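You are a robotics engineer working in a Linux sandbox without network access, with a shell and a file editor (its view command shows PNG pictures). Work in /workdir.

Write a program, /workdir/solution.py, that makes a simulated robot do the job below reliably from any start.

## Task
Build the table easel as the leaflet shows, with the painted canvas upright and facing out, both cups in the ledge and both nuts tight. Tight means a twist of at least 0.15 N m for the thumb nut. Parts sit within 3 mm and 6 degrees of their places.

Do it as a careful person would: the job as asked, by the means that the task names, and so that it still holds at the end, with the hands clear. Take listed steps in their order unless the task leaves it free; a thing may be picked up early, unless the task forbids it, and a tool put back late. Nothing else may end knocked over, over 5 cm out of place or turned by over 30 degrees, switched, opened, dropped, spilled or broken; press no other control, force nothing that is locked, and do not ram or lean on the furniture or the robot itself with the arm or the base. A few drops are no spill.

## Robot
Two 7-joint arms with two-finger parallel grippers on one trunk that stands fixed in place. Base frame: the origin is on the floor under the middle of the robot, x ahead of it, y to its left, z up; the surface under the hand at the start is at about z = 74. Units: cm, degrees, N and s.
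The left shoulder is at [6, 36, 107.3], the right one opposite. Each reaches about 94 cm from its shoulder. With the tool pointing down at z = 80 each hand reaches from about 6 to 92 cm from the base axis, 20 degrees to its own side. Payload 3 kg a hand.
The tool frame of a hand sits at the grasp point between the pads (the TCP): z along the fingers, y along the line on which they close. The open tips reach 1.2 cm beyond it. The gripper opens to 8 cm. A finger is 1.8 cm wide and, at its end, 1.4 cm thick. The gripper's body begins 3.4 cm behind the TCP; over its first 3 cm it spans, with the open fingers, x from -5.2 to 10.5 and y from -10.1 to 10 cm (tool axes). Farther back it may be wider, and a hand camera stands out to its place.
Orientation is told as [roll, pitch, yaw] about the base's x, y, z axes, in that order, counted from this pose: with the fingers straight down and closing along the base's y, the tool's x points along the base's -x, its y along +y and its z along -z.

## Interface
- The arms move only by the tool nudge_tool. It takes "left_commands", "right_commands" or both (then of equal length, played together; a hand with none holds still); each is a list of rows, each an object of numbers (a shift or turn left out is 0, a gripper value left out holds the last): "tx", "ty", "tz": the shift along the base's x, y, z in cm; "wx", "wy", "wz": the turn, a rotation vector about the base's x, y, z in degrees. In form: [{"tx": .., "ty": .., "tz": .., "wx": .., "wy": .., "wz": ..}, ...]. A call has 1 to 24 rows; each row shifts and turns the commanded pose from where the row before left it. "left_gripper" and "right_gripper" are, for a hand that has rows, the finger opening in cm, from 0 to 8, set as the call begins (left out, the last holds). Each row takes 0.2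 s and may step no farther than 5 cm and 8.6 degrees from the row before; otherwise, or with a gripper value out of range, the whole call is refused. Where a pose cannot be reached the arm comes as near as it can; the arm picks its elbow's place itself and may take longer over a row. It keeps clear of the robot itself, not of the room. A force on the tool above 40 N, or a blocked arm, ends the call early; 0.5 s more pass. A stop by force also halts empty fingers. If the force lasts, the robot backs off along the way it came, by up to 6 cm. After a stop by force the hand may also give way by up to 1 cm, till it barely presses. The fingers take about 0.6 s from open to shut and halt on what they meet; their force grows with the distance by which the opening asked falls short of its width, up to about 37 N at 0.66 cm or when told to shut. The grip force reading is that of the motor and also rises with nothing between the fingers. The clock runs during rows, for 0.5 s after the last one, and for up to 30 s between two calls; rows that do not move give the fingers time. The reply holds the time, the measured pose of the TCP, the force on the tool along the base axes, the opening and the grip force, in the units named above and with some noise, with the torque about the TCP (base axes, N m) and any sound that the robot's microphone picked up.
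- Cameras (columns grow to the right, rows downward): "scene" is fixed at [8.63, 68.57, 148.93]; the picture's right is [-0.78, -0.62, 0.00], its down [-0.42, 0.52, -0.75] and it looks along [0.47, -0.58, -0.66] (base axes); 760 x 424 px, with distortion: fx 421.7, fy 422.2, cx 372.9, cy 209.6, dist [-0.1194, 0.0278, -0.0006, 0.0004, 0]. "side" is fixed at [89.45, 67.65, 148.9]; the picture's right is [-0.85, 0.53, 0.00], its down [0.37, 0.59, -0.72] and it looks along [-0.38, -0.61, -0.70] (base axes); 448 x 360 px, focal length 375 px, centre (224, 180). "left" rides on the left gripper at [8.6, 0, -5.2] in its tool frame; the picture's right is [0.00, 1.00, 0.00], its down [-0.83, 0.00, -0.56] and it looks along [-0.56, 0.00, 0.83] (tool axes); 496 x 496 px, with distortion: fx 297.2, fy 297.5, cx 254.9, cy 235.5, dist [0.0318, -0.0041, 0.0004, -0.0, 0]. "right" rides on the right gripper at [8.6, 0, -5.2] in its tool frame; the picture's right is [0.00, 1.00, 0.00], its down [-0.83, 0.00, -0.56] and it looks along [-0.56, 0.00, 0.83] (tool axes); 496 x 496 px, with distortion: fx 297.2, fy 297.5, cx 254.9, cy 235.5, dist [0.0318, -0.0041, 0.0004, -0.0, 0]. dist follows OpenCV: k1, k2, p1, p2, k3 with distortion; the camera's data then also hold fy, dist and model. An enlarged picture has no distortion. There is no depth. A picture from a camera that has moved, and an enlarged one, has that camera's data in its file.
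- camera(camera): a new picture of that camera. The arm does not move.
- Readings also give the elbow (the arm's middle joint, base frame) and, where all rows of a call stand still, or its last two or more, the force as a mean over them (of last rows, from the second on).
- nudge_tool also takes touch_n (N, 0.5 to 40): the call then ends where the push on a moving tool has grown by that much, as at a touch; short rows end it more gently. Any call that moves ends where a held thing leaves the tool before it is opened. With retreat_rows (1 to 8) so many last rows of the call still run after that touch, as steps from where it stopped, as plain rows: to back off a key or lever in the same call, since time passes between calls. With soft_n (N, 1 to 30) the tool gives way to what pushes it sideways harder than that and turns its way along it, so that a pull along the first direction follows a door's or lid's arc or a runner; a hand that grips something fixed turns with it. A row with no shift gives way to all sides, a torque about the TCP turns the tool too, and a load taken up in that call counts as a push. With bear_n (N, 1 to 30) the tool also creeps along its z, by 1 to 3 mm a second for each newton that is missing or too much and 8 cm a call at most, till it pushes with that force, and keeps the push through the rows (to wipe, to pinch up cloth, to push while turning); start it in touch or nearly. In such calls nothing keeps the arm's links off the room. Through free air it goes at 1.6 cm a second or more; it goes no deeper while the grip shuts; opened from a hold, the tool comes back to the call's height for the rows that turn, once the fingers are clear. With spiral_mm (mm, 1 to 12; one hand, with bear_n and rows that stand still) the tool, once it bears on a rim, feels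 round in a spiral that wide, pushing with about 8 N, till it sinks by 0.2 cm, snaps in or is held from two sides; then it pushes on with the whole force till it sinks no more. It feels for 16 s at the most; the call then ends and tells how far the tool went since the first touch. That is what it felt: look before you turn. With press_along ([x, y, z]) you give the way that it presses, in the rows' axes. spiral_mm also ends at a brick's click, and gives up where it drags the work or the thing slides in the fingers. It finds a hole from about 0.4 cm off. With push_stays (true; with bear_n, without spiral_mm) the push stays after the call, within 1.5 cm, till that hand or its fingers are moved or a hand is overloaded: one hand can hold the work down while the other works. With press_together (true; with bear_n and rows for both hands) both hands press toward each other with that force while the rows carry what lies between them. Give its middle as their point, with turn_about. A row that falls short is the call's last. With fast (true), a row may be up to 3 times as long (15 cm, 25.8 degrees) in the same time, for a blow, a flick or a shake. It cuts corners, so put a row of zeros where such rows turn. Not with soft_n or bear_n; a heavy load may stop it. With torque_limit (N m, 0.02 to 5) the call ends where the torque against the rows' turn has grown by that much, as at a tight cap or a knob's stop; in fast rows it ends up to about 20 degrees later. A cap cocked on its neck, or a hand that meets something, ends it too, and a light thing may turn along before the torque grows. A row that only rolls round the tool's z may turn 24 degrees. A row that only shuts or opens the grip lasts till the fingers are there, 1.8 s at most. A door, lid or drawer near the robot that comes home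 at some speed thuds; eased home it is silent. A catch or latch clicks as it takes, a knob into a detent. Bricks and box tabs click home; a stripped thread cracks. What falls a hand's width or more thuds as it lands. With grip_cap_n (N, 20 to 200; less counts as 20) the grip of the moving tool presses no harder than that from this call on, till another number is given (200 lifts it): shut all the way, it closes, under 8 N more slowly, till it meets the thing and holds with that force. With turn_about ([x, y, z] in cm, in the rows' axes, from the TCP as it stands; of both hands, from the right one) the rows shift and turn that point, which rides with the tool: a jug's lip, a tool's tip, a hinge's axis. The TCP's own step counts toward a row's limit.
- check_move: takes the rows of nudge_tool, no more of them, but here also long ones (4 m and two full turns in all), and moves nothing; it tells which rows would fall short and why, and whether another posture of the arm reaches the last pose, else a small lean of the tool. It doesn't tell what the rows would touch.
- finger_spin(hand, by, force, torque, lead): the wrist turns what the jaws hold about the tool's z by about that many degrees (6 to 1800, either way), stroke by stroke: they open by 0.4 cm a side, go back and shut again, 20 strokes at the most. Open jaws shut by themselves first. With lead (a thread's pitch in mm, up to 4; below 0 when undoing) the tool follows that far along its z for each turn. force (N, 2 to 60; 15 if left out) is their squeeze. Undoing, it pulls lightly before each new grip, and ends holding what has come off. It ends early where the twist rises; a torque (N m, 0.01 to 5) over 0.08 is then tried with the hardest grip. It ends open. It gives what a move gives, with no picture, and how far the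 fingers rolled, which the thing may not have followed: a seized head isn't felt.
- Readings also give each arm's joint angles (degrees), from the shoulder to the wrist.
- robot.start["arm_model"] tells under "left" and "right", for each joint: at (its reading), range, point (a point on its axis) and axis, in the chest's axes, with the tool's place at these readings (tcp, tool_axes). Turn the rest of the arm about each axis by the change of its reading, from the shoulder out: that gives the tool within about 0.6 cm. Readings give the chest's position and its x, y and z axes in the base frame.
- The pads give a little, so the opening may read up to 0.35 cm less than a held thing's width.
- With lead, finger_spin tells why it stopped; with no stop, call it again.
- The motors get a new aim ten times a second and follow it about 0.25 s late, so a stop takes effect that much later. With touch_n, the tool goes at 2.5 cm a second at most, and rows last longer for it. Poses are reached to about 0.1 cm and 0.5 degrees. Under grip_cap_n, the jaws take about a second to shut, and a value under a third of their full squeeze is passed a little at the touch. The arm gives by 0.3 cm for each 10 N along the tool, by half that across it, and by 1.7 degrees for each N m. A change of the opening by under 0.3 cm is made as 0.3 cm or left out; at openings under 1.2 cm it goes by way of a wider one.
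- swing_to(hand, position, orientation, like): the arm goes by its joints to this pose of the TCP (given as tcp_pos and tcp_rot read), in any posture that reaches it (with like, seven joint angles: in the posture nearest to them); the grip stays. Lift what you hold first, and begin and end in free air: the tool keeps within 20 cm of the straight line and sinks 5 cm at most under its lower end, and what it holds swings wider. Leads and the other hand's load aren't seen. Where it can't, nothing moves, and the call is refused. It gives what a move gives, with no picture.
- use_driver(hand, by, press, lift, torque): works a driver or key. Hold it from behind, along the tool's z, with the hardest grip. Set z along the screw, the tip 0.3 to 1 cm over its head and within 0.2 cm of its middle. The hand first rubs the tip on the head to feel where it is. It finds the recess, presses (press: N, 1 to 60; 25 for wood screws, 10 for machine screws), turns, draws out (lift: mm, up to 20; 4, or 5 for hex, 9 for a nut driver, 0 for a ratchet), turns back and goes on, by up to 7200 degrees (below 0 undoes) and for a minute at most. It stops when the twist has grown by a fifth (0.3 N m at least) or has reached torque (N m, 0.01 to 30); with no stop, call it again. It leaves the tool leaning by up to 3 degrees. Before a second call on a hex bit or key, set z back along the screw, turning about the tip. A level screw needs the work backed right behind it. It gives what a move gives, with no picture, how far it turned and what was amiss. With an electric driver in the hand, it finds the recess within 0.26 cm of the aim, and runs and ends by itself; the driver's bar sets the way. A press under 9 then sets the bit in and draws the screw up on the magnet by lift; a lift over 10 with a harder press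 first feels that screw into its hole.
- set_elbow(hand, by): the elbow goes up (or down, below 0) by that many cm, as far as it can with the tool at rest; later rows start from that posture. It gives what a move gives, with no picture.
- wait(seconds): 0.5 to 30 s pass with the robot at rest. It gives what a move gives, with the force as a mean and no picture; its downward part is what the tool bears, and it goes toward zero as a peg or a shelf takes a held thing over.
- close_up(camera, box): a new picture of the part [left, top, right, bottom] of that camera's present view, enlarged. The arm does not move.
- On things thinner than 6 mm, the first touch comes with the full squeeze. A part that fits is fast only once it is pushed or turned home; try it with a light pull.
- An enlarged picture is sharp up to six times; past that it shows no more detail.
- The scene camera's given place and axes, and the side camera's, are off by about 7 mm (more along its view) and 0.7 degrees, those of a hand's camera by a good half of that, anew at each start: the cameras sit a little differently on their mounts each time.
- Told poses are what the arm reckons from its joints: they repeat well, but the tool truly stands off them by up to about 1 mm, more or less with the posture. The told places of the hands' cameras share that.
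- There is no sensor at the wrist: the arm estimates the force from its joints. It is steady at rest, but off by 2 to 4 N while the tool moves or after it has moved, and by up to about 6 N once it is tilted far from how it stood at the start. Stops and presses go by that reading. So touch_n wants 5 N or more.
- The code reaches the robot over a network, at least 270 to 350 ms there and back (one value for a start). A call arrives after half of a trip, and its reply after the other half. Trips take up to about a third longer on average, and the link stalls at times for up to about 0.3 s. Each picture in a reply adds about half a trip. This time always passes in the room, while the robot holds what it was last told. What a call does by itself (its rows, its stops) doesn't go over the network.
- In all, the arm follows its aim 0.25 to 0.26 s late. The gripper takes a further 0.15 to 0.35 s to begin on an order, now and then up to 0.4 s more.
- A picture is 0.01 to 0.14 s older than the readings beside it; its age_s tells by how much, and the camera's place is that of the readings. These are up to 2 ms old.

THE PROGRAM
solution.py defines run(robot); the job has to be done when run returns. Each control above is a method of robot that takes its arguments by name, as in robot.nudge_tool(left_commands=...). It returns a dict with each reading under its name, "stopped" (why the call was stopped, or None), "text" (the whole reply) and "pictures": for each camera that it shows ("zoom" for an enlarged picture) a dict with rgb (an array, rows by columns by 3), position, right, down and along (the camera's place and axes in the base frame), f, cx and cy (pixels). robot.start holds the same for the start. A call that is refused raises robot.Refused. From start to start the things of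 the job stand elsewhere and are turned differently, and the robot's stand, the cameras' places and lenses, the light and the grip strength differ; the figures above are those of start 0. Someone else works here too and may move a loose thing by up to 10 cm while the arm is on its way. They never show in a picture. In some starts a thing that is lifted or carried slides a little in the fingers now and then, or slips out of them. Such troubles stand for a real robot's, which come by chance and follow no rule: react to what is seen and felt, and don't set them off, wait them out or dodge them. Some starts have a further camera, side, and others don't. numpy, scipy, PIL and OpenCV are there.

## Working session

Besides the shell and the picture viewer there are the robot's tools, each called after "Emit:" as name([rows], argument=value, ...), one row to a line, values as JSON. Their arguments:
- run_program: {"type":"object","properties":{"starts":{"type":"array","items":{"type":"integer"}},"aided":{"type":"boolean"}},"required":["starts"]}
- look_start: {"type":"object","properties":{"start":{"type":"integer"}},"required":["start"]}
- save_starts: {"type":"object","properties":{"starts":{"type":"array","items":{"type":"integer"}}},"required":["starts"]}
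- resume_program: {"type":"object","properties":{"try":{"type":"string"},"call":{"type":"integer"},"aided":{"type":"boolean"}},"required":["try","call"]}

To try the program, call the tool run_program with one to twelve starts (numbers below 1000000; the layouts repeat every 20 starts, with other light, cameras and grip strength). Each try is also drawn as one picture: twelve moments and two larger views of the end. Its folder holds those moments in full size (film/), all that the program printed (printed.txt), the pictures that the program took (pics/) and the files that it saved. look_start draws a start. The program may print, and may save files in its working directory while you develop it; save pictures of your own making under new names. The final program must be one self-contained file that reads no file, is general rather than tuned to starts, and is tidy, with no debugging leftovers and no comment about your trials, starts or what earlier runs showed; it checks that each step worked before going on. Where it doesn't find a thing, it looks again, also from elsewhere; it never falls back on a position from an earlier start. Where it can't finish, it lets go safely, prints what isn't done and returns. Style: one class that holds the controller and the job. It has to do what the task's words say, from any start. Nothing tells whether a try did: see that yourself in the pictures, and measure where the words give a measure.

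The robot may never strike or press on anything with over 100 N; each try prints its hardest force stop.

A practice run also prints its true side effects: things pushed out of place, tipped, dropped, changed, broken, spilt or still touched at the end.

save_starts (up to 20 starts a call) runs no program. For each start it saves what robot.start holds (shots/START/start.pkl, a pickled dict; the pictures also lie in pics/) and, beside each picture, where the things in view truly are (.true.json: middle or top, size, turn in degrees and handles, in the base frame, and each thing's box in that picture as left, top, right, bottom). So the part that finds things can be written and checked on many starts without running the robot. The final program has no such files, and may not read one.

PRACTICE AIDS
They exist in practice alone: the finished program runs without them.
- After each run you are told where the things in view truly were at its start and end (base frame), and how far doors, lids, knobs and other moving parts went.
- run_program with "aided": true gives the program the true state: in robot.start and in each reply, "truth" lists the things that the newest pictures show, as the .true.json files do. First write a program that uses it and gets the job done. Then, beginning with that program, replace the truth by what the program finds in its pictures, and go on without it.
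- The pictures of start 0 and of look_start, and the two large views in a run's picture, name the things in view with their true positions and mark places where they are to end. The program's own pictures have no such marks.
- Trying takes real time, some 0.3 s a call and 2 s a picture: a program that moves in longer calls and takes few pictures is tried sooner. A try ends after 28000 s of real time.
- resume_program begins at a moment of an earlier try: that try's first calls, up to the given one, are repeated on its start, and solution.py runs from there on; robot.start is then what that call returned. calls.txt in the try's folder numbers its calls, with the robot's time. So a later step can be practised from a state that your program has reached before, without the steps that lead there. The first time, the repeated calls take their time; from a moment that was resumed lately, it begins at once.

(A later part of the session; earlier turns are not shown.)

```bash
cd /workdir; cat src/build.py; cat src/a_model.py
```

```text
import sys,glob
src=''.join(open(f).read() for f in sorted(glob.glob('/workdir/src/[a-m]_*.py')))
for n in sys.argv[1:]: src+='\n\n'+open(f'/workdir/src/{n}.py').read()
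compile(src,'solution.py','exec')
open('/workdir/solution.py','w').write(src)
"""Builds the table easel with two arms, guided by the hand cameras and by touch.

Lengths are in cm, angles in degrees, forces in N. A pose is a 4 x 4 matrix. The easel's axes
are x across, y to the back and z up, and each part has these axes once it is in its place.
"""
import contextlib
import itertools
from types import SimpleNamespace as Record

import cv2
import numpy as np
from scipy import ndimage
from scipy.spatial import ConvexHull
from scipy.spatial.transform import Rotation

X, Y, Z = np.eye(3)
HANDS = ("left", "right")
OTHER = {"left": "right", "right": "left"}
SIDE = {"left": 1, "right": -1}
TOOL_DOWN = np.diag([-1.0, 1.0, -1.0, 1.0])
TABLE_TOP = 74.0
TABLE_COLOUR = np.array([105, 119, 100])
BOARD_THICKNESS = 0.9
BACK_OFF = 8.0
NUT_TORQUE = 0.23
CELL = 0.35
GRID_SIZE = (260, 420)
CELLS = np.dstack([*np.indices(GRID_SIZE), np.zeros(GRID_SIZE)]) * CELL + (12, -62, 0)
SURVEY_SPOTS = {"left": [(42, 46, 121), (62, 38, 121), (42, 14, 121)],
                "right": [(42, -20, 121), (62, -26, 121), (57, -3, 120)]}
SURVEY_SHIFTS = [(0, 0, 0), (5, 6, 0), (-6, -7, 0), (0, 0, 0), (9, -4, 0), (-4, 8, 0)]


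# ---------------------------------------------------------------- poses

def pose(shift=(0, 0, 0), turn=(0, 0, 0)):
    """The pose with this origin and this rotation vector."""
    matrix = np.eye(4)
    matrix[:3, :3] = cv2.Rodrigues(np.radians(np.array(turn, float)))[0]
    matrix[:3, 3] = shift
    return matrix


def inverse(frame):
    return np.linalg.inv(frame)


def apply(frame, points):
    return np.asarray(points, float) @ frame[:3, :3].T + frame[:3, 3]


def length(vector):
    return np.linalg.norm(vector, axis=-1)


def unit(vector):
    vector = np.asarray(vector, float)
    return vector / np.maximum(length(vector), 1e-9)[..., None]


def shifted(frame, shift):
    return pose(shift) @ frame


def placed_at(frame, origin):
    return shifted(frame, origin - frame[:3, 3])


def difference(start, end):
    """The shift and the rotation vector that lead from one pose to another."""
    turn = Rotation.from_matrix(end[:3, :3] @ start[:3, :3].T).as_rotvec(degrees=True)
    return end[:3, 3] - start[:3, 3], turn


def between(start, end, share):
    shift, turn = difference(start, end)
    return placed_at(pose(turn=turn * share) @ start, start[:3, 3] + shift * share)


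def swing(start, end):
    """The smallest rotation vector that turns one direction into another."""
    axis = np.cross(start, end)
    return unit(axis) * np.degrees(np.arctan2(length(axis), np.dot(start, end)))


def frame_of(origin, z_axis, x_towards):
    z_axis = unit(z_axis)
    y_axis = unit(np.cross(z_axis, x_towards))
    matrix = np.eye(4)
    matrix[:3] = np.column_stack([np.cross(y_axis, z_axis), y_axis, z_axis, origin])
    return matrix


def heading(frame):
    return np.degrees(np.arctan2(frame[1, 0], frame[0, 0]))


# ---------------------------------------------------------------- shapes

def solid(corners):
    """A convex body: its corners, its planes and its edges with their two face normals."""
    corners = np.unique(np.round(corners, 5), axis=0)
    hull = ConvexHull(corners)
    edges = []
    for face, neighbours in enumerate(hull.neighbors):
        for k, other in enumerate(neighbours):
            normals = hull.equations[[face, other], :3]
            if other > face and normals[0] @ normals[1] < 0.9999:
                edges.append((*corners[np.delete(hull.simplices[face], k)], *normals))
    return Record(corners=corners, planes=np.unique(hull.equations.round(4), axis=0),
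                  edges=edges, faces=corners[hull.simplices])


def rectangle(x, y, width, depth):
    return np.array([x, y]) + np.array([[-1, -1], [1, -1], [1, 1], [-1, 1]]) * [width, depth] / 2


def circle(x, y, radius, sides=24):
    angles = np.arange(sides) * 2 * np.pi / sides
    return np.column_stack([x + radius * np.cos(angles), y + radius * np.sin(angles)])


def prism(outline, bottom, top, bevels=(0, 0), frame=np.eye(4)):
    """A solid over an outline, with its lower and upper end bevelled."""
    middle, half = outline.mean(0), np.ptp(outline, axis=0) / 2
    levels = [(bottom, bevels[0]), (bottom + bevels[0], 0), (top - bevels[1], 0), (top, bevels[1])]
    return solid(apply(frame, [[*(middle + (point - middle) * (1 - inset / half)), z]
                               for z, inset in levels for point in outline]))


def rim(outline, z, facing=1):
    """The edges round a hole in a level face."""
    points = np.column_stack([outline, np.full(len(outline), z)])
    return [(a, b, facing * Z, facing * Z) for a, b in zip(points, np.roll(points, 1, axis=0))]


def depth_in(planes, points):
    """How far points lie outside a convex body; below zero inside."""
    return (points @ planes[:, :3].T + planes[:, 3]).max(axis=1)


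def distance_to(planes, points):
    """How far points lie from a convex body, also where an edge or a corner is nearest."""
    nearest = points
    for _ in range(3):
        depths = nearest @ planes[:, :3].T + planes[:, 3]
        nearest = nearest - planes[depths.argmax(1), :3] * depths.max(1).clip(0)[:, None]
    return length(nearest - points)


def surface_points(solids, spacing=0.7):
    points = []
    for a, b, c in np.concatenate([body.faces for body in solids]):
        steps = int(max(length(b - a), length(c - a), length(c - b)) / spacing) + 1
        u, v = np.mgrid[:steps + 1, :steps + 1].reshape(2, -1) / steps
        points.append((a + np.outer(u, b - a) + np.outer(v, c - a))[u + v <= 1.001])
    points = np.concatenate(points)
    keep = np.unique(np.round(points / spacing), axis=0, return_index=True)[1]
    return np.concatenate([points[keep]] + [body.corners for body in solids])


def look_alikes(model):
    """The turns that leave a part's bulk where it is, but not its holes and tenons."""
    corners, found = model.solids[0].corners, [np.eye(4)]
    middle, size = (corners.min(0) + corners.max(0)) / 2, np.ptp(corners, axis=0)
    for rotation in Rotation.create_group("O").as_rotvec(degrees=True):
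        turn = pose(middle, rotation) @ pose(-middle)
        if np.allclose(np.abs(turn[:3, :3]) @ size, size, atol=0.35) and not any(
                np.allclose(other @ pose(turn=angle * Z), turn, atol=0.01)
                for other in found for angle in model.turns):
            found.append(turn)
    return found


def shape(solids, rims=(), plain=(), colour=None, peeks=((6, 0), (2, 0)), **more):
    """A part's model: points on the edges that a camera can find, and its bulk.

    Plain solids add to the bulk but give no edges.
    """
    bodies = list(solids) + list(plain)
    edges = [(body, edge) for body in solids for edge in body.edges] + [(None, e) for e in rims]
    rows = []
    for number, (owner, (a, b, first, second)) in enumerate(edges):
        count = int(np.ceil(length(b - a) / min(0.6, 0.2 + 0.03 * length(b - a))))
        points = a + np.outer((np.arange(count) + 0.5) / count, b - a)
        for body in bodies:
            if owner is not None and body is not owner:
                points = points[depth_in(body.planes, points) > 0.07]
        rows += [[*p, *unit(b - a), *first, *second, number] for p in points]
    rows = np.array(rows)
    corners = np.concatenate([body.corners for body in bodies])
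    normals = rows[:, 6:12].reshape(-1, 2, 3)
    bend = (normals[:, 0] * normals[:, 1]).sum(1)
    return Record(solids=bodies, points=rows[:, :3], along=rows[:, 3:6], normals=normals,
                  edge=rows[:, 12].astype(int), sharp=(bend < 0.8) | (bend > 0.9999),
                  corners=corners, middle=(corners.min(0) + corners.max(0)) / 2,
                  size=length(np.ptp(corners, axis=0)), span=min(6, corners[:, 0].max()),
                  colour=colour, peeks=peeks, **more)


def joined(parts):
    """One model of several wooden parts, each given as its model and its pose."""
    def turned(name):
        return np.concatenate([getattr(model, name) @ frame[:3, :3].T for model, frame in parts])

    return Record(
        solids=[solid(apply(frame, body.corners)) for model, frame in parts for body in model.solids],
        points=np.concatenate([apply(frame, model.points) for model, frame in parts]),
        edge=np.concatenate([model.edge + 1000 * n for n, (model, _) in enumerate(parts)]),
        sharp=np.concatenate([model.sharp for model, _ in parts]),
        along=turned("along"), normals=turned("normals"), middle=parts[0][0].middle, colour="warm")


def gripper_solids(opening):
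    """The hand in its tool frame; the first two solids are the finger tips."""
    solids = [prism(rectangle(0, s * (opening / 2 + 0.7), 1.8, 1.4), -0.95, 1.2) for s in (-1, 1)]
    for s in (-1, 1):
        solids.append(solid([[x, s * (opening / 2 + y), z] for x in (-0.95, 0.95) for y, z in
                             [(0.7, -0.9), (1.4, -0.9), (2.6, -2.4), (2.6, -3.4), (1.2, -3.4)]]))
    return solids + HAND_BODY


HAND_BODY = [
    prism(rectangle(0, 0, 3.9, 20.6), -11.2, -3.4),
    prism(rectangle(-4.05, 0, 2.4, 3.4), -8.2, -4.45),
    prism(rectangle(0, 0.7, 4.6, 19.6), -15.3, -11.2),
    prism(circle(0, 0, 4.7, 10), -25.0, -11.0),
    prism(rectangle(0, 0, 1.1, 1.1), 0, 5.8, frame=pose((2.8, 0, -9.7), (0, 69, 0))),
    prism(rectangle(0, 0, 2.8, 2.9), -1.2, 1.2, frame=pose((9.0, 0, -6.75), (0, -34, 0))),
]


def grasp(point, approach, camera_side, tilt, width, dislike=0):
    """A hold on a part: the tool's pose in the part's frame, and the width between the pads.

    A tilt above zero raises the camera away from the part, one below zero lowers it.
    """
    frame = frame_of(point, approach, camera_side) @ pose(turn=(0, tilt, 0))
    return Record(frame=frame, across=frame[:3, 1], width=width, play=1.6, dislike=dislike)


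def upset_holds(width, aside):
    """Holds beside the middle of a batten that lies upside down or on one of its edges."""
    return ([grasp((aside * s, 0, 0.25), Z, -s * X, tilt, width) for s in (-1, 1) for tilt in (30, 42)]
            + [grasp((aside * s, (width / 2 - 0.6) * up, 0.9), -up * Y, side * s * X, -tilt * side, 1.8)
               for s in (-1, 1) for up in (-1, 1) for side, tilt in ((-1, 25), (-1, 0), (1, 0))])


def part_shapes():
    """The parts as the leaflet names them.

    rests: the part's axes that can point up when it lies loose; turns: turns about z that
    leave it the same; grasps: holds that can put it in its place; lifts: further holds that
    only get it off the table; lead: how far it goes in; peeks: how far back and to the front
    of its seat the hand holds it to see past it.
    """
    both = (-1, 1)
    quarters = [pose(turn=(0, 0, angle))[:3, :3] for angle in (0, 90, 180, 270)]
    twelfths = [pose(turn=(0, 0, angle))[:3, :3] for angle in range(0, 360, 30)]
    holes = [(0, 1.28, 1.28), (-3.1, 0.88, 2.68), (3.1, 0.88, 2.68), (-7.7, 1.08, 1.08)]
    brace_side = np.array([[-2.2, 0], [2.1, 0], [2.1, 4], [-0.4, 4], [-2.2, 1]])
    return {
        "base": shape(
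            [prism(rectangle(6 * s, 0, 3, 19), 0, 2.6) for s in both],
            [e for s in both for y, w, d in holes for e in rim(rectangle(6 * s, y, w, d), 2.6)],
            [prism(rectangle(0, 0, 9, 3.2), 0, 2.2), prism(rectangle(0, 7.8, 9, 2.4), 0, 2.2)],
            "warm", count=1, rests=[Z], turns=[0], lead=0, lifts=[],
            grasps=[grasp((0, 0, 1.5), -Z, s * X, 0, 3.2) for s in both]
            + [grasp((6 * r, y, 1.5), -Z, s * Y, 0, 3, 0.2) for r in both for s in both
               for y in (-3, 3.4)]),
        "stretcher": shape(
            [prism(rectangle(0, 0, 15, 1.8), 0, 1.6, (0.05, 0.05))]
            + [prism(rectangle(6 * s, 0, 1, 1), -1, 0, (0.12, 0)) for s in both],
            colour="warm", count=1, rests=[Y, Z, -Z], turns=[0, 180], lead=1.0,
            peeks=((5, 4), (1.5, 3.2)),
            grasps=[grasp((0, 0, 1.2), -Z, s * X, 0, 1.8) for s in both],
            lifts=[grasp((3.8 * s, 0.75 * up, 0.8), -up * Y, -s * X, tilt, 1.6)
                   for tilt in (35, 25) for s in both for up in both]
            + [grasp((x, 0.75 * up, 0.8), -up * Y, s * X, 0, 1.6)
               for x in (-3, 0, 3) for s in both for up in both]
            + [grasp((3.8 * s, 0, 0.05), Z, -s * X, 25, 1.8) for s in both]),
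        "upright": shape(
            [prism(rectangle(0, 0, 1.8, 1.8), 0, 19.8, (0.05, 0.2)),
             prism(rectangle(0, 0, 1.2, 1.2), -1.6, 0, (0.14, 0))],
            plain=[prism(circle(0, 0, 0.12, 4), 19.8, 22.6)],
            colour="warm", count=2, rests=[Y], turns=[0, 90, 180, 270], lead=1.6,
            lifts=[grasp((0, 0.75, z), -Y, s * Z, tilt, 1.8, abs(z - 10) / 10 + abs(tilt) / 60)
                   for z in (5, 10, 15) for s in both for tilt in (0, 28, -20)],
            grasps=[grasp(q @ (0, 0.75, 8), q @ -Y, -Z, tilt, 1.8)
                    for tilt in (30, 20) for q in quarters]),
        "brace": shape(
            [solid([[0.7 * s, y, z] for s in both for y, z in brace_side]),
             prism(rectangle(0, 0, 0.8, 2.6), -1, 0, (0.12, 0))],
            colour="warm", count=4, rests=[X, -X, -Y, -Z], turns=[0], lead=1.0,
            grasps=[grasp((0, -0.25, 2.8), -Z, -Y, -34, 1.4)],
            lifts=[grasp((0.8 * s, -0.05, 0.6), -s * X, side * Z, tilt, 4.3)
                   for side, tilt in ((-1, -12), (-1, -3), (1, 0)) for s in both]
            + [grasp((0.8 * s, 0.45, 1.5), -s * X, r * Y, 0, 5, 0.5) for s in both for r in both]
            + [grasp((0, 0, 1.6), Y, Z, 0, 1.4), grasp((0, 0.8, 0.8), Z, Y, 0, 1.4)]),
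        "ledge": shape(
            [prism(rectangle(0, 0, 27, 5.6), 0, 1.8)],
            rim(rectangle(0, -1.15, 15.2, 1.7), 1.8)
            + [e for s in both for e in rim(circle(11 * s, 0, 1.6), 1.8)
               + rim(rectangle(6 * s, 1, 1.92, 1.92), 1.8)
               + rim(rectangle(6 * s, 1, 1.92, 1.92), 0, -1)],
            colour="warm", count=1, rests=[Z, -Z, Y, -Y], turns=[0], lead=18.5,
            lifts=[grasp((x, 0, 1.6), -Z, s * X, 0, 5.6, abs(x) / 10)
                   for x in (-8, -4, 0, 4, 8) for s in both] + upset_holds(5.6, 3),
            grasps=[grasp((10.6 * s, 0, 1.7), -Z, s * X, -25, 5.6) for s in both]),
        "canvas": shape(
            [prism(rectangle(0, 0, 15, 1.6), 0, 15)],
            colour="white", count=1, rests=[Z], turns=[0], lead=0.6, lifts=[],
            peeks=((6, 3.6), (2, 1.8)),
            grasps=[grasp((1.5 * s, 0, 13.9), -Z, s * X, 0, 1.6) for s in both]),
        "rail": shape(
            [prism(rectangle(0, 0, 17, 5), 0, 1.8)],
            [e for s in both for z, facing in ((1.8, 1), (0, -1))
             for e in rim(circle(6 * s, 1.2, 0.42, 16), z, facing)]
            + rim(rectangle(0, -0.97, 15.44, 1.9), 0, -1),
            colour="warm", count=1, rests=[Z, -Z, Y, -Y], turns=[0], lead=3.0,
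            peeks=((4, 10.5), (1, 6.5)), lifts=upset_holds(5, 5),
            grasps=[grasp((x, 0, 1.5), -Z, s * X, 0, 5, abs(x) / 5)
                    for x in (-4, -2, 0, 2, 4) for s in both]),
        "nut": shape(
            [prism(circle(0, 0, 1.23), 0, 1.2, (0.08, 0.08))], rim(circle(0, 0, 0.335, 12), 1.2),
            colour="warm", count=2, rests=[Z], turns=range(0, 360, 30), lead=1.2,
            lifts=[grasp(offset * q @ X + 1.65 * Z, -Z, q @ X, tilt, 2.45, 0.8)
                   for tilt, offset in ((22, 0.3), (44, -0.2), (-22, -0.3)) for q in twelfths]
            + [grasp(0.6 * (q @ X + Z), -q @ X, q @ Y, 0, 1.2) for q in quarters],
            grasps=[grasp((0, 0, 1.45), -Z, q @ X, 0, 2.45) for q in twelfths]),
        "cup": shape(
            [prism(circle(0, 0, 1.5), 0, 3.4, (0.1, 0))], rim(circle(0, 0, 1.4), 3.4),
            count=2, rests=[Z, X, -Z], turns=range(0, 360, 30), lead=1.0,
            lifts=[grasp(1.7 * Z + 0.7 * s * Z, -s * Z, q @ X, 0, 3) for q in twelfths for s in both]
            + [grasp(0.15 * q @ X + 0.8 * Z, Z, q @ X, -42, 3, 0.5) for q in twelfths]
            + [grasp(1.7 * Z, -X, s * Z, 0, 3) for s in both]
            + [grasp(0.8 * X + 1.7 * Z, -X, s * Y, 0, 3.4, 1) for s in both],
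            grasps=[grasp(offset * q @ X + 2.8 * Z, -Z, q @ X, tilt, 3, dislike)
                    for tilt, offset, dislike in ((-30, 0, 0), (-48, 0.15, 1.5)) for q in twelfths]),
    }


SHAPES = part_shapes()
KINDS = ("canvas", "base", "ledge", "rail", "upright", "stretcher", "brace", "nut", "cup")
HANDED_OVER = ("stretcher", "upright", "brace", "ledge", "rail")
SHAPES["board"] = shape([prism(rectangle(0, 0, 82, 30), 0, BOARD_THICKNESS)], turns=[0, 180])
SHAPES["leaflet"] = shape([solid([[x, y, z] for x in (-21, 21) for y, z in
                                  [(0, 0), (13, 26.5), (19.3, 0)]])], turns=[0])
SHAPES["holder"] = shape([prism(rectangle(0, 0, 7, 3), 0, 1)])
SHAPES["stud"] = shape([prism(circle(0, 0, 0.3, 16), 21.4, 22.6, (0, 0.12))], colour="warm")
SHAPES["stud"].sharp[:] = False
HALF_TURN = pose(turn=180 * Z)
CUP_FLIP = pose(3.4 * Z, 180 * X)
WORK_SPACE = prism(rectangle(0, 0, 31, 25), -2, 10)
FOOTPRINT = prism(rectangle(0, 0, 14.6, 18.6), -2, 30)

# The leaflet's steps, each with its part's pose on the base.
STEPS = (
    [("stretcher", pose((0, -7.7, 2.6)))]
    + [("upright", pose((x, 0, 2.6))) for x in (6, -6)]
    + [("brace", pose((x, 0, 2.6), (0, 0, yaw)) @ pose((0, -3.1, 0)))
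       for yaw in (0, 180) for x in (6, -6)]
    + [("ledge", pose((0, -1, 6.6))), ("canvas", pose((0, -2.15, 7.8))),
       ("rail", pose((0, -1.2, 22.2)))]
    + [("nut", pose((x, 0, 24.0))) for x in (6, -6)]
    + [("cup", pose((x, -1, 7.4))) for x in (11, -11)])
```

```bash
cd /workdir; cat src/b_motion.py src/c_vision.py
```

```text
def new_thing(kind, place, carrier=None, model=None, parts=()):
    """A thing's place counts from its carrier: the room (None), a hand or "base".

    parts: the known things that it stands for or belongs to, and that so can't hide it.
    """
    return Record(kind=kind, shape=model or SHAPES[kind], place=place, carrier=carrier, seat=None,
                  parts=parts)


class EaselBuilder:
    """The controller and the job. A step that goes wrong raises RuntimeError and is tried again."""

    def __init__(self, robot):
        self.robot = robot
        self.readings = robot.start
        self.bias = {hand: np.eye(4) for hand in HANDS}
        self.arms = robot.start["arm_model"]
        self.chest = np.array(robot.start["chest position"])
        self.lens = {hand: robot.start["pictures"][hand] for hand in HANDS}
        self.mount = {hand: inverse(self.tool(hand)) @ self.told_camera(self.lens[hand])
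                      for hand in HANDS}
        self.mount_error = {hand: np.eye(4) for hand in HANDS}
        self.gains = {hand: self.white_balance(self.lens[hand]["rgb"]) for hand in HANDS}
        self.body_points = surface_points(HAND_BODY)
        self.finger_points = surface_points(gripper_solids(0)[1:4:2], 0.4)
        self.part_points = {kind: surface_points(SHAPES[kind].solids) for kind in SHAPES}
        self.random = np.random.default_rng(0)
        self.calibrated = set()
        self.holds_used = []
        self.holds_failed = []
        self.things = []
        self.base = None
        self.board = None
        self.table = None

    # ------------------------------------------------------------ what is where

    def tool(self, hand):
        frame = pose(self.readings[f"{hand}_tcp_pos"])
        angles = self.readings[f"{hand}_tcp_rot"]
        frame[:3, :3] = Rotation.from_euler("xyz", angles, degrees=True).as_matrix()
        return frame @ TOOL_DOWN @ self.bias[hand]

    def opening(self, hand):
        return self.readings[f"{hand}_opening"]

    def add_thing(self, kind, place, model=None):
        self.things.append(new_thing(kind, place, model=model))
        return self.things[-1]

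    def forget(self, thing):
        self.things = [other for other in self.things if other is not thing]

    def frame(self, carrier, view=None):
        """A carrier's pose, now or when the view was taken."""
        if carrier in HANDS:
            return view.frames[carrier] if view else self.tool(carrier)
        return self.base.place if carrier == "base" else np.eye(4)

    def where(self, thing):
        return self.frame(thing.carrier) @ thing.place

    def hand_to(self, carrier, thing):
        thing.place = inverse(self.frame(carrier)) @ self.where(thing)
        thing.carrier = carrier

    def held(self, hand):
        return next((thing for thing in self.things if thing.carrier == hand), None)

    def loose(self, kind):
        return [thing for thing in self.things if thing.kind == kind and thing.carrier is None]

    def surface_under(self, point):
        local = np.abs(apply(inverse(self.board.place), point))
        return self.board.place[2, 3] + BOARD_THICKNESS * (local[0] < 41 and local[1] < 15)

    # ------------------------------------------------------------ reach and clearance

    def arm_pose(self, hand, joints):
        """The tool's pose and each joint's point and axis at these joint angles."""
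        arm = self.arms[hand]
        frame, points, axes = pose(self.chest), [], []
        for point, axis, angle in zip(arm["point"], arm["axis"], joints - arm["at"]):
            points.append(apply(frame, point))
            axes.append(frame[:3, :3] @ axis)
            turn = pose(turn=np.multiply(axis, angle))
            turn[:3, 3] = point - turn[:3, :3] @ point
            frame = frame @ turn
        tool = frame_of(arm["tcp"], arm["tool_axes"][2], arm["tool_axes"][0])
        return frame @ tool, np.array(points), np.array(axes)

    def lean_and_yaw(self, hand, tool):
        """Splits the tool's turn into a lean and a yaw within the last joint's range."""
        lean = swing(-Z, tool[:3, 2])
        yaw = heading(pose(turn=-lean) @ tool @ TOOL_DOWN)
        out = tool[:3, 3] - 20 * tool[:3, 2] - self.arms[hand]["point"][0]
        bearing = np.degrees(np.arctan2(out[1], out[0]))
        middle = bearing + SIDE[hand] * np.mean(self.arms[hand]["range"][6])
        return lean, middle + (yaw - middle + 180) % 360 - 180, bearing

    def posture(self, hand, tool):
        """Joint angles with the elbow up that reach this pose, or None."""
        low, high = np.transpose(self.arms[hand]["range"]) + np.array([[6], [-6]])
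        low[3] += 28
        lean, yaw, bearing = self.lean_and_yaw(hand, tool)
        easy = np.array([-SIDE[hand] * bearing, 15, 0, 110, 0, 55, SIDE[hand] * (yaw - bearing)])
        if not low[6] - 12 < easy[6] < high[6] + 12:
            return None
        joints, last_miss = np.clip(easy, low, high), np.inf
        for step in range(45):
            aim = pose(turn=-lean * max(0, 1 - step / 8)) @ tool
            now, points, axes = self.arm_pose(hand, joints)
            shift, turn = difference(now, placed_at(aim, tool[:3, 3]))
            if step > 10 and length(shift) < 0.1 and length(turn) < 0.3:
                return joints
            if step % 4 == 0:
                if step > 12 and length(shift) > max(1, 0.9 * last_miss):
                    break
                last_miss = length(shift)
            jacobian = np.vstack([np.radians(np.cross(axes, now[:3, 3] - points)).T, axes.T / 2])
            solver = jacobian.T @ np.linalg.inv(jacobian @ jacobian.T + 0.002 * np.eye(6))
            comfort = (np.clip(joints, low + 15, high - 15) - joints) * 0.5 + (easy - joints) * 0.03
            comfort *= step < 25
            change = solver @ (np.r_[shift, turn / 2] - jacobian @ comfort) + comfort
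            joints = np.clip(joints + change / max(1, np.abs(change).max() / 15), low, high)
        return None

    def strain(self, hand, tools, bodies=()):
        """A cost for how awkward these poses are for the arm; infinite out of reach."""
        low, high = np.transpose(self.arms[hand]["range"])
        worst = 0
        for tool in tools:
            joints = self.posture(hand, tool)
            if joints is None:
                return np.inf
            play = np.minimum(joints - low, high - joints) - [0, 0, 0, 30, 0, 0, 0]
            _, points, axes = self.arm_pose(hand, joints)
            forearm = np.concatenate([np.linspace(points[3], points[5], 12), points[6:],
                                      points[5] + np.outer([-3, 3], axes[5])])
            room = self.clearance(forearm, bodies, enough=9, measure=distance_to)
            if room < 5.5:
                return np.inf
            worst = max(worst, (np.clip(1 - play / 35, 0, 1) ** 2).sum() + abs(joints[2]) / 100
                        + (9 - room) ** 2 / 8)
        return worst

    def hand_points(self, opening):
        finger = self.finger_points + opening / 2 * Y
        return np.concatenate([self.body_points, finger, finger * [1, -1, 1]])

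    @staticmethod
    def bodies(solids, frame, owner=None):
        """Solids set at a pose, each with a sphere round it."""
        result = []
        for body in solids:
            corners = apply(frame, body.corners)
            middle = corners.mean(0)
            result.append(Record(planes=body.planes @ inverse(frame), corners=corners, owner=owner,
                                 middle=middle, radius=length(corners - middle).max()))
        return result

    def obstacles(self, without=(), hands=()):
        """The things in the room, and these hands."""
        bodies = [body for thing in self.things if not any(thing is t for t in without)
                  for body in self.bodies(thing.shape.solids, self.where(thing), thing)]
        for hand in hands:
            bodies += self.bodies(gripper_solids(self.opening(hand)), self.tool(hand), hand)
        return bodies

    @staticmethod
    def clearance(points, bodies, floor=TABLE_TOP, enough=3.0, measure=depth_in):
        """How far these points stay from the table and from these bodies."""
        least = min(enough, points[:, 2].min() - floor)
        low, high = points.min(0) - enough, points.max(0) + enough
        for body in bodies:
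            if (body.corners.max(0) > low).all() and (body.corners.min(0) < high).all():
                near = points[length(points - body.middle) < body.radius + enough]
                if len(near):
                    least = min(least, measure(body.planes, near).min())
        return least

    # ------------------------------------------------------------ moving

    def act(self, control, **arguments):
        """Calls a control of the robot; returns why it stopped, if it did."""
        try:
            reply = getattr(self.robot, control)(**arguments)
        except self.robot.Refused as refusal:
            raise RuntimeError(f"{control} was refused: {refusal}") from refusal
        self.readings = {**self.readings, **reply}
        return reply["stopped"]

    def rows(self, hand, path, step=np.inf, turn_step=np.inf):
        """The shifts and turns that take the tool through these poses."""
        rows, last = [], self.tool(hand)
        for goal in path:
            shift, turn = difference(last, goal)
            count = int(max(length(shift) / step, length(turn) / turn_step)) + 1
            values = (np.r_[shift, turn] / count).tolist()
            rows += [dict(zip(("tx", "ty", "tz", "wx", "wy", "wz"), values))] * count
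            last = goal
        return rows

    def follow(self, hand, path, step=3.5, grip=None, rest=2, **options):
        """Takes the tool through these poses; returns why it stopped, if it did."""
        rows = self.rows(hand, path, step, 7) + [{"tz": 0.0}] * rest
        if grip is not None:
            options[f"{hand}_gripper"] = float(min(grip, 8))
        for first in range(0, len(rows), 24):
            stopped = self.act("nudge_tool", **{f"{hand}_commands": rows[first:first + 24]},
                               **options)
            if stopped:
                return stopped
        return None

    def can_follow(self, hand, path):
        rows = self.rows(hand, path[::-(len(path) // 24 + 1)][::-1])
        return "would fall short" not in self.robot.check_move(**{f"{hand}_commands": rows})["text"]

    def settle(self, hand, goal):
        """Takes out the small error that a move leaves."""
        for _ in range(3):
            shift, turn = difference(self.tool(hand), goal)
            if length(shift) < 0.035 and length(turn) < 0.2:
                break
            self.follow(hand, [goal], step=1)

    def route(self, hand, start, goal, height):
        """Poses that rise to a height, cross over while turning, and come down on the goal."""
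        (lean0, yaw0, bearing), (lean1, yaw1, _) = (self.lean_and_yaw(hand, t) for t in (start, goal))
        wound = bearing + SIDE[hand] * self.readings[f"{hand}_joint angles"][6]
        yaw0 += 360 * round((wound - yaw0) / 360)
        first, last = (np.maximum(t[:3, 3], [-np.inf, -np.inf, height]) for t in (start, goal))
        count = int(max(length(last - first) / 3.3,
                        (abs(yaw1 - yaw0) + length(lean1 - lean0)) / 6.8)) + 1
        across = [pose(first + (last - first) * s, lean0 + (lean1 - lean0) * s)
                  @ pose(turn=(yaw0 + (yaw1 - yaw0) * s) * Z) @ TOOL_DOWN
                  for s in np.linspace(0, 1, count + 1)]
        return self.line(start, across[0]) + across[1:] + self.line(across[-1], goal)

    @staticmethod
    def line(start, goal):
        count = int((length(goal[:3, 3] - start[:3, 3]) + 3.1) / 3.2)
        return [between(start, goal, (k + 1) / count) for k in range(count)]

    def clear_routes(self, hand, goal, opening):
        """Routes that touch nothing known, the low and roomy ones first."""
        start, load, points = self.tool(hand), self.held(hand), self.hand_points(opening)
        if load:
            points = np.concatenate([points, apply(load.place, self.part_points[load.kind])])
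        bodies = self.obstacles([load], [OTHER[hand]])
        ends = [(tool, self.clearance(apply(tool, points), bodies) - 0.15) for tool in (start, goal)]

        def is_clear(tool, tight):
            needed = 2.5
            for end, room in ends:
                shift, turn = difference(end, tool)
                away = length(shift[:2] if tight else shift) + length(turn) / 10
                needed = min(needed, min(room, 0.2 if tight else room) + 0.1 * away)
            return self.clearance(apply(tool, points), bodies) >= needed

        steps = [7 * X, -7 * X, 7 * Y, -7 * Y, 15 * SIDE[hand] * Y]
        detours = ([(start, goal)] * 2 + [(shifted(start, step), goal) for step in steps]
                   + [(start, shifted(goal, step)) for step in steps])
        for number, (first, last) in enumerate(detours):
            paths = (self.line(start, first) + self.route(hand, first, last, height) + self.line(last, goal)
                     for height in [0, *np.arange(min(start[2, 3], goal[2, 3]) + 4, 135, 4)])
            yield from itertools.islice(
                (path for path in paths if all(is_clear(tool, number > 0) for tool in path)), 3)

    def travel(self, hand, goal, grip=None):
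        """Goes to a pose by the first clear route that the arm can follow."""
        routes = self.clear_routes(hand, goal, max(self.opening(hand), min(grip or 0, 8)))
        path = next((path for path in routes if self.can_follow(hand, path)), None)
        if not path:
            raise RuntimeError(f"the {hand} hand has no clear route")
        stopped = self.follow(hand, path, grip=grip)
        shift, turn = difference(self.tool(hand), goal)
        if stopped or length(shift) > 1 or length(turn) > 4:
            raise RuntimeError(f"the {hand} hand did not arrive ({stopped or 'out of reach'})")

    def park(self, hand):
        """Puts a hand out of the other one's way, with its elbow up."""
        position, yaw = (58, 58 * SIDE[hand], 112), 20 * SIDE[hand]
        goal = pose(position, yaw * Z) @ TOOL_DOWN
        joints = self.posture(hand, goal)
        try:
            if length(self.tool(hand)[:3, 3] - position) > 3:
                self.travel(hand, goal)
        except RuntimeError:
            self.move(hand, shifted(self.tool(hand), max(0, 110 - self.tool(hand)[2, 3]) * Z))
        if np.abs(joints - self.readings[f"{hand}_joint angles"]).max() > 20:
            self.act("swing_to", hand=hand, position=list(position), orientation=[0, 0, yaw],
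                     like=joints.tolist())

    # ------------------------------------------------------------ pictures

    @staticmethod
    def told_camera(picture):
        return frame_of(picture["position"], picture["along"], picture["right"])

    @staticmethod
    def white_balance(rgb):
        """Gains that give the green table top the same colour in any light."""
        red, green, blue = np.moveaxis(rgb + 1.0, 2, 0)
        table = rgb[(green * green > 1.16 * red * blue) & (green > 1.03 * red)]
        return TABLE_COLOUR / np.median(table, axis=0) if len(table) > 2000 else np.ones(3)

    def camera(self, view):
        return view.told @ self.mount_error[view.hand]

    @staticmethod
    def project(lens, local):
        """Pixels of points that are given in the camera's frame."""
        return local[..., :2] / np.maximum(local[..., 2:], 0.5) * lens["f"] + [lens["cx"], lens["cy"]]

    def snap(self, hand, points=None, margin=1.0):
        """A picture from a hand's camera, enlarged to these points if any are given."""
        lens = self.lens[hand]
        size = np.array(lens["rgb"].shape[1::-1])
        low, high = np.zeros(2), size
        if points is not None:
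            camera = self.tool(hand) @ self.mount[hand] @ self.mount_error[hand]
            local = apply(inverse(camera), points)
            pixels = np.clip(self.project(lens, local), 0, size)
            side = np.ptp(pixels, axis=0).max() + 2 * margin * lens["f"] / np.median(length(local))
            side = np.clip(side, size.min() / 5, size.min())
            low = np.clip((pixels.min(0) + pixels.max(0) - side) / 2, 0, size - side)
            high = low + side
        box = [int(value) for value in (*low, *high)]
        view = self.view_of(hand, self.robot.close_up(camera=hand, box=box)["pictures"]["zoom"])
        self.bias[hand] = self.bias[hand] @ inverse(self.tool(hand)) @ view.frames[hand]
        return view

    def view_of(self, hand, picture):
        """A picture with its edges and colours, and what stood in view when it was taken."""
        rgb = cv2.GaussianBlur(np.float32(picture["rgb"] * self.gains[hand]), (0, 0), 0.9)
        red, green, blue = np.moveaxis(rgb + 1, 2, 0)
        channels = np.dstack([rgb.mean(2), 0.8 * (red - blue), 0.8 * (green - (red + blue) / 2)])
        told = self.told_camera(picture)
        frames = {carrier: self.tool(carrier) for carrier in HANDS}
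        frames[hand] = told @ inverse(self.mount[hand])
        view = Record(
            hand=hand, lens=picture, told=told, frames=frames, brightness=channels[..., 0],
            slopes=[cv2.Sobel(channels, -1, dx, 1 - dx, scale=1 / 8) for dx in (1, 0)],
            warmth=np.log(red / blue), greenness=np.log(green * green / (red * blue)) / 2,
            hands=self.bodies(gripper_solids(self.opening(hand))[:-1], frames[hand])
            + self.bodies(gripper_solids(self.opening(OTHER[hand])), frames[OTHER[hand]]))
        view.green = (view.greenness > 0.09) & (green > 1.04 * red)
        view.warm = (view.warmth > 0.32) & (red > 1.02 * green)
        return view

    def blockers(self, view, without=()):
        """What may hide something in this view."""
        bodies = list(view.hands)
        for thing in self.things:
            if not any(thing is other for other in (self.board, *without)):
                bodies += self.bodies(thing.shape.solids, self.frame(thing.carrier, view) @ thing.place)
        return bodies

    @staticmethod
    def hidden(points, eye, bodies, margin):
        """Which points have a body, grown by the margin, between them and the eye."""
        result = np.zeros(len(points), bool)
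        rays = eye - points
        for body in bodies:
            share = np.clip(((body.middle - points) * rays).sum(1) / (rays * rays).sum(1), 0, 1)
            near = length(points + rays * share[:, None] - body.middle) < body.radius + 0.5
            if near.any():
                rate = rays[near] @ body.planes[:, :3].T + 1e-9
                cross = (margin - points[near] @ body.planes[:, :3].T - body.planes[:, 3]) / rate
                result[near] |= (np.where(rate < 0, cross, 0).max(1).clip(0)
                                 < np.where(rate > 0, cross, 1).min(1).clip(None, 1))
        return result

    # ------------------------------------------------------------ fitting a model to pictures

    def edge_points(self, model, place, view, camera, blockers):
        """The model's edge points that show in a view, and how each moves across its edge."""
        eye = camera[:3, 3]
        facing = (model.normals * unit(apply(inverse(place), eye) - model.points)[:, None]).sum(2)
        outline = (facing.max(1) > 0) & (facing.min(1) <= 0)
        keep = np.flatnonzero(outline | (model.sharp & (facing.min(1) > 0) & (facing.max(1) > 0.15)))
        points = apply(place, model.points[keep])
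        local = apply(inverse(camera), points)
        pixels = self.project(view.lens, local)
        ahead = apply(inverse(camera) @ place, model.points[keep] + 0.01 * model.along[keep])
        along = (self.project(view.lens, ahead) - pixels) * local[:, 2:] / view.lens["f"] / 0.01
        seen = ((pixels > 4) & (pixels < np.array(view.warm.shape[::-1]) - 5)).all(1)
        seen &= (local[:, 2] > 2) & (length(along) > 0.25)
        seen &= ~self.hidden(points, eye, self.bodies(model.solids, place), -0.02)
        seen[seen] = ~self.hidden(points[seen], eye, blockers, 0.1)
        across, local = unit(along[seen])[:, ::-1] * [1, -1], local[seen]
        rate = np.column_stack([across, -(across * local[:, :2]).sum(1) / local[:, 2]])
        edge = model.edge[keep[seen]]
        return Record(points=points[seen], pixels=pixels[seen], across=across,
                      rate=rate * view.lens["f"] / local[:, 2:] @ camera[:3, :3].T,
                      scale=view.lens["f"] / local[:, 2], index=keep[seen],
                      weight=np.minimum(1, 4 / np.bincount(edge)[edge]) ** 0.5)

    @staticmethod
    def edge_profiles(view, marks, reach, colour):
        """How strong an edge the picture has at each pixel step across the model's edges."""
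        across = marks.across[:, None]
        along = across[..., ::-1] * [1, -1]
        spots = marks.pixels[:, None] + np.arange(-reach, reach + 1)[:, None] * across

        def sample(image, offset):
            return cv2.remap(image, (spots + offset).astype(np.float32), None, cv2.INTER_LINEAR)

        dx, dy = (sum(sample(s, k * along) for k in (-2, 0, 2)) / 3 for s in view.slopes)
        strength = length(dx * across[..., :1] + dy * across[..., 1:])
        strength -= 1.2 * length(dx * along[..., :1] + dy * along[..., 1:])
        if colour == "warm":
            warm = view.warm.astype(np.float32)
            strength *= np.maximum(sample(warm, 3 * across), sample(warm, -3 * across))
        return strength.clip(0)

    @staticmethod
    def motion_rates(marks, frame):
        """Pixels that each edge point moves per cm and per degree along a frame's axes."""
        spin = np.radians(np.cross(marks.points - frame[:3, 3], marks.rate))
        return np.hstack([marks.rate @ frame[:3, :3], spin @ frame[:3, :3]])

    def best_alignment(self, profiles, rates, weights, middle):
        """The change, in standard deviations, that puts most edge points on edges."""
        reach = profiles.shape[1] // 2
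        response = profiles / (profiles + 4)
        rows = np.arange(len(profiles))[:, None]
        mean, spread = np.zeros(len(middle)), np.eye(len(middle))
        for width in np.geomspace(max(reach / 8, 1.5), 1, 6):
            wide = ndimage.maximum_filter1d(response, 2 * int(width) + 1, axis=1)
            wide = (ndimage.gaussian_filter1d(wide, width, axis=1) + response / 3) * weights[:, None]
            trials = self.random.multivariate_normal(mean, spread, 700, method="cholesky")
            trials[0], trials[1] = mean, 0
            columns = np.clip(np.rint(rates @ trials.T).astype(int) + reach, 0, 2 * reach)
            scores = wide[rows, columns].sum(0) / weights.sum()
            best = trials[np.argsort(0.003 * ((trials - middle) ** 2).sum(1) - scores)[:25]]
            mean, spread = best[:8].mean(0), 1.3 * np.cov(best.T) + 0.04 * spread
        return best[0]

    @staticmethod
    def nearest_edges(profiles):
        """Offset and strength of the edge that lies nearest the middle of each profile."""
        steps = np.arange(1, profiles.shape[1] - 1) - profiles.shape[1] // 2
        before, here, after = profiles[:, :-2], profiles[:, 1:-1], profiles[:, 2:]
        merit = np.where((here >= before) & (here > after), here, 0) * np.exp(-steps ** 2 / 8)
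        pick = (np.arange(len(profiles)), merit.argmax(1))
        bend = np.minimum(before[pick] - 2 * here[pick] + after[pick], -1e-6)
        offset = steps[pick[1]] + np.clip((before[pick] - after[pick]) / bend / 2, -1, 1)
        return offset, here[pick] * (merit[pick] > 0)

    def fit(self, thing, views, slack, axes=np.eye(4), search=True, calibrate=False):
        """The thing's place that agrees best with the edges in the views.

        slack: how far off it may be, in cm and degrees along the axes. With calibrate, the
        camera's mount is fitted too. Each view but the last may wobble a little, as the arm's
        error changes with its posture. The result's support is the share of the edges found.
        """
        model = thing.shape
        pivot = axes if thing.carrier in HANDS else placed_at(axes, apply(thing.place, model.middle))
        blockers = [self.blockers(view, (thing, *thing.parts)) for view in views]
        slack = np.r_[slack, [0.4] * 6 * calibrate, [0] * 3, [0.05] * 3 * (len(views) - 1)]
        state, searches = np.zeros(len(slack)), 2 * search
        for step in range(searches + 5):
            change = state * slack
            place = pivot @ pose(change[:3], change[3:6]) @ inverse(pivot) @ thing.place
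            remount = pose(change[6:9], change[9:12]) if calibrate else np.eye(4)
            marks, rates = [], []
            for number, view in enumerate(views):
                wobble = slice(len(slack) - 3 * number - 3, len(slack) - 3 * number)
                camera = shifted(self.camera(view) @ remount, change[wobble])
                frame = self.frame(thing.carrier, view)
                marks.append(self.edge_points(model, frame @ place, view, camera, blockers[number]))
                rate = np.zeros((len(marks[-1].points), len(slack)))
                rate[:, :6] = self.motion_rates(marks[-1], frame @ pivot)
                if calibrate:
                    rate[:, 6:12] = -self.motion_rates(marks[-1], camera)
                rate[:, wobble] = -marks[-1].rate
                rates.append(rate * slack)
            rates = np.concatenate(rates)
            if len(rates) < 8:
                return Record(place=thing.place, support=0, supports=[0] * len(views), found=0,
                              expected=0)
            narrow = 0.3 ** step
            reach = int(np.clip(2.5 * narrow * np.median(length(rates)), 6, 90))
            profiles = np.concatenate([
                self.edge_profiles(view, mark, reach if step < searches else 5, model.colour)
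                for view, mark in zip(views, marks) if len(mark.points)])
            weights = np.concatenate([mark.weight for mark in marks])
            if step < searches:
                free = 12 if calibrate else 6
                state[:free] += narrow * self.best_alignment(
                    profiles, narrow * rates[:, :free], weights, -state[:free] / narrow * (step == 0))
                continue
            offsets, strengths = self.nearest_edges(profiles)
            tolerance = 0.6 + 0.008 * np.concatenate([mark.scale for mark in marks])
            trust = weights * strengths / (strengths + 5) / (0.6 * tolerance) ** 2
            update = np.zeros(len(state))
            for _ in range(4):
                misses = (offsets - rates @ update) / tolerance
                heavy = rates.T * (trust / (1 + misses ** 2) ** 1.5)
                normal = heavy @ rates + np.eye(len(state))
                update = np.linalg.solve(normal, heavy @ offsets - state)
            state += update
        found = weights * (np.abs(misses) < 1.3) * np.minimum(1, strengths / 2.5)
        cuts = np.cumsum([len(mark.points) for mark in marks])[:-1]
        return Record(place=place, remount=remount, found=found.sum(), expected=weights.sum(), marks=marks,
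                      support=found.sum() / weights.sum(),
                      doubt=np.sqrt(np.diag(np.linalg.inv(normal)))[:6] * slack[:6],
                      supports=[part.sum() / max(whole.sum(), 4) for part, whole in
                                zip(np.split(found, cuts), np.split(weights, cuts))])

    @staticmethod
    def merit(fit):
        """How well a fit does against others: many edges found, and few missed."""
        return fit.support ** 2 * fit.found
```

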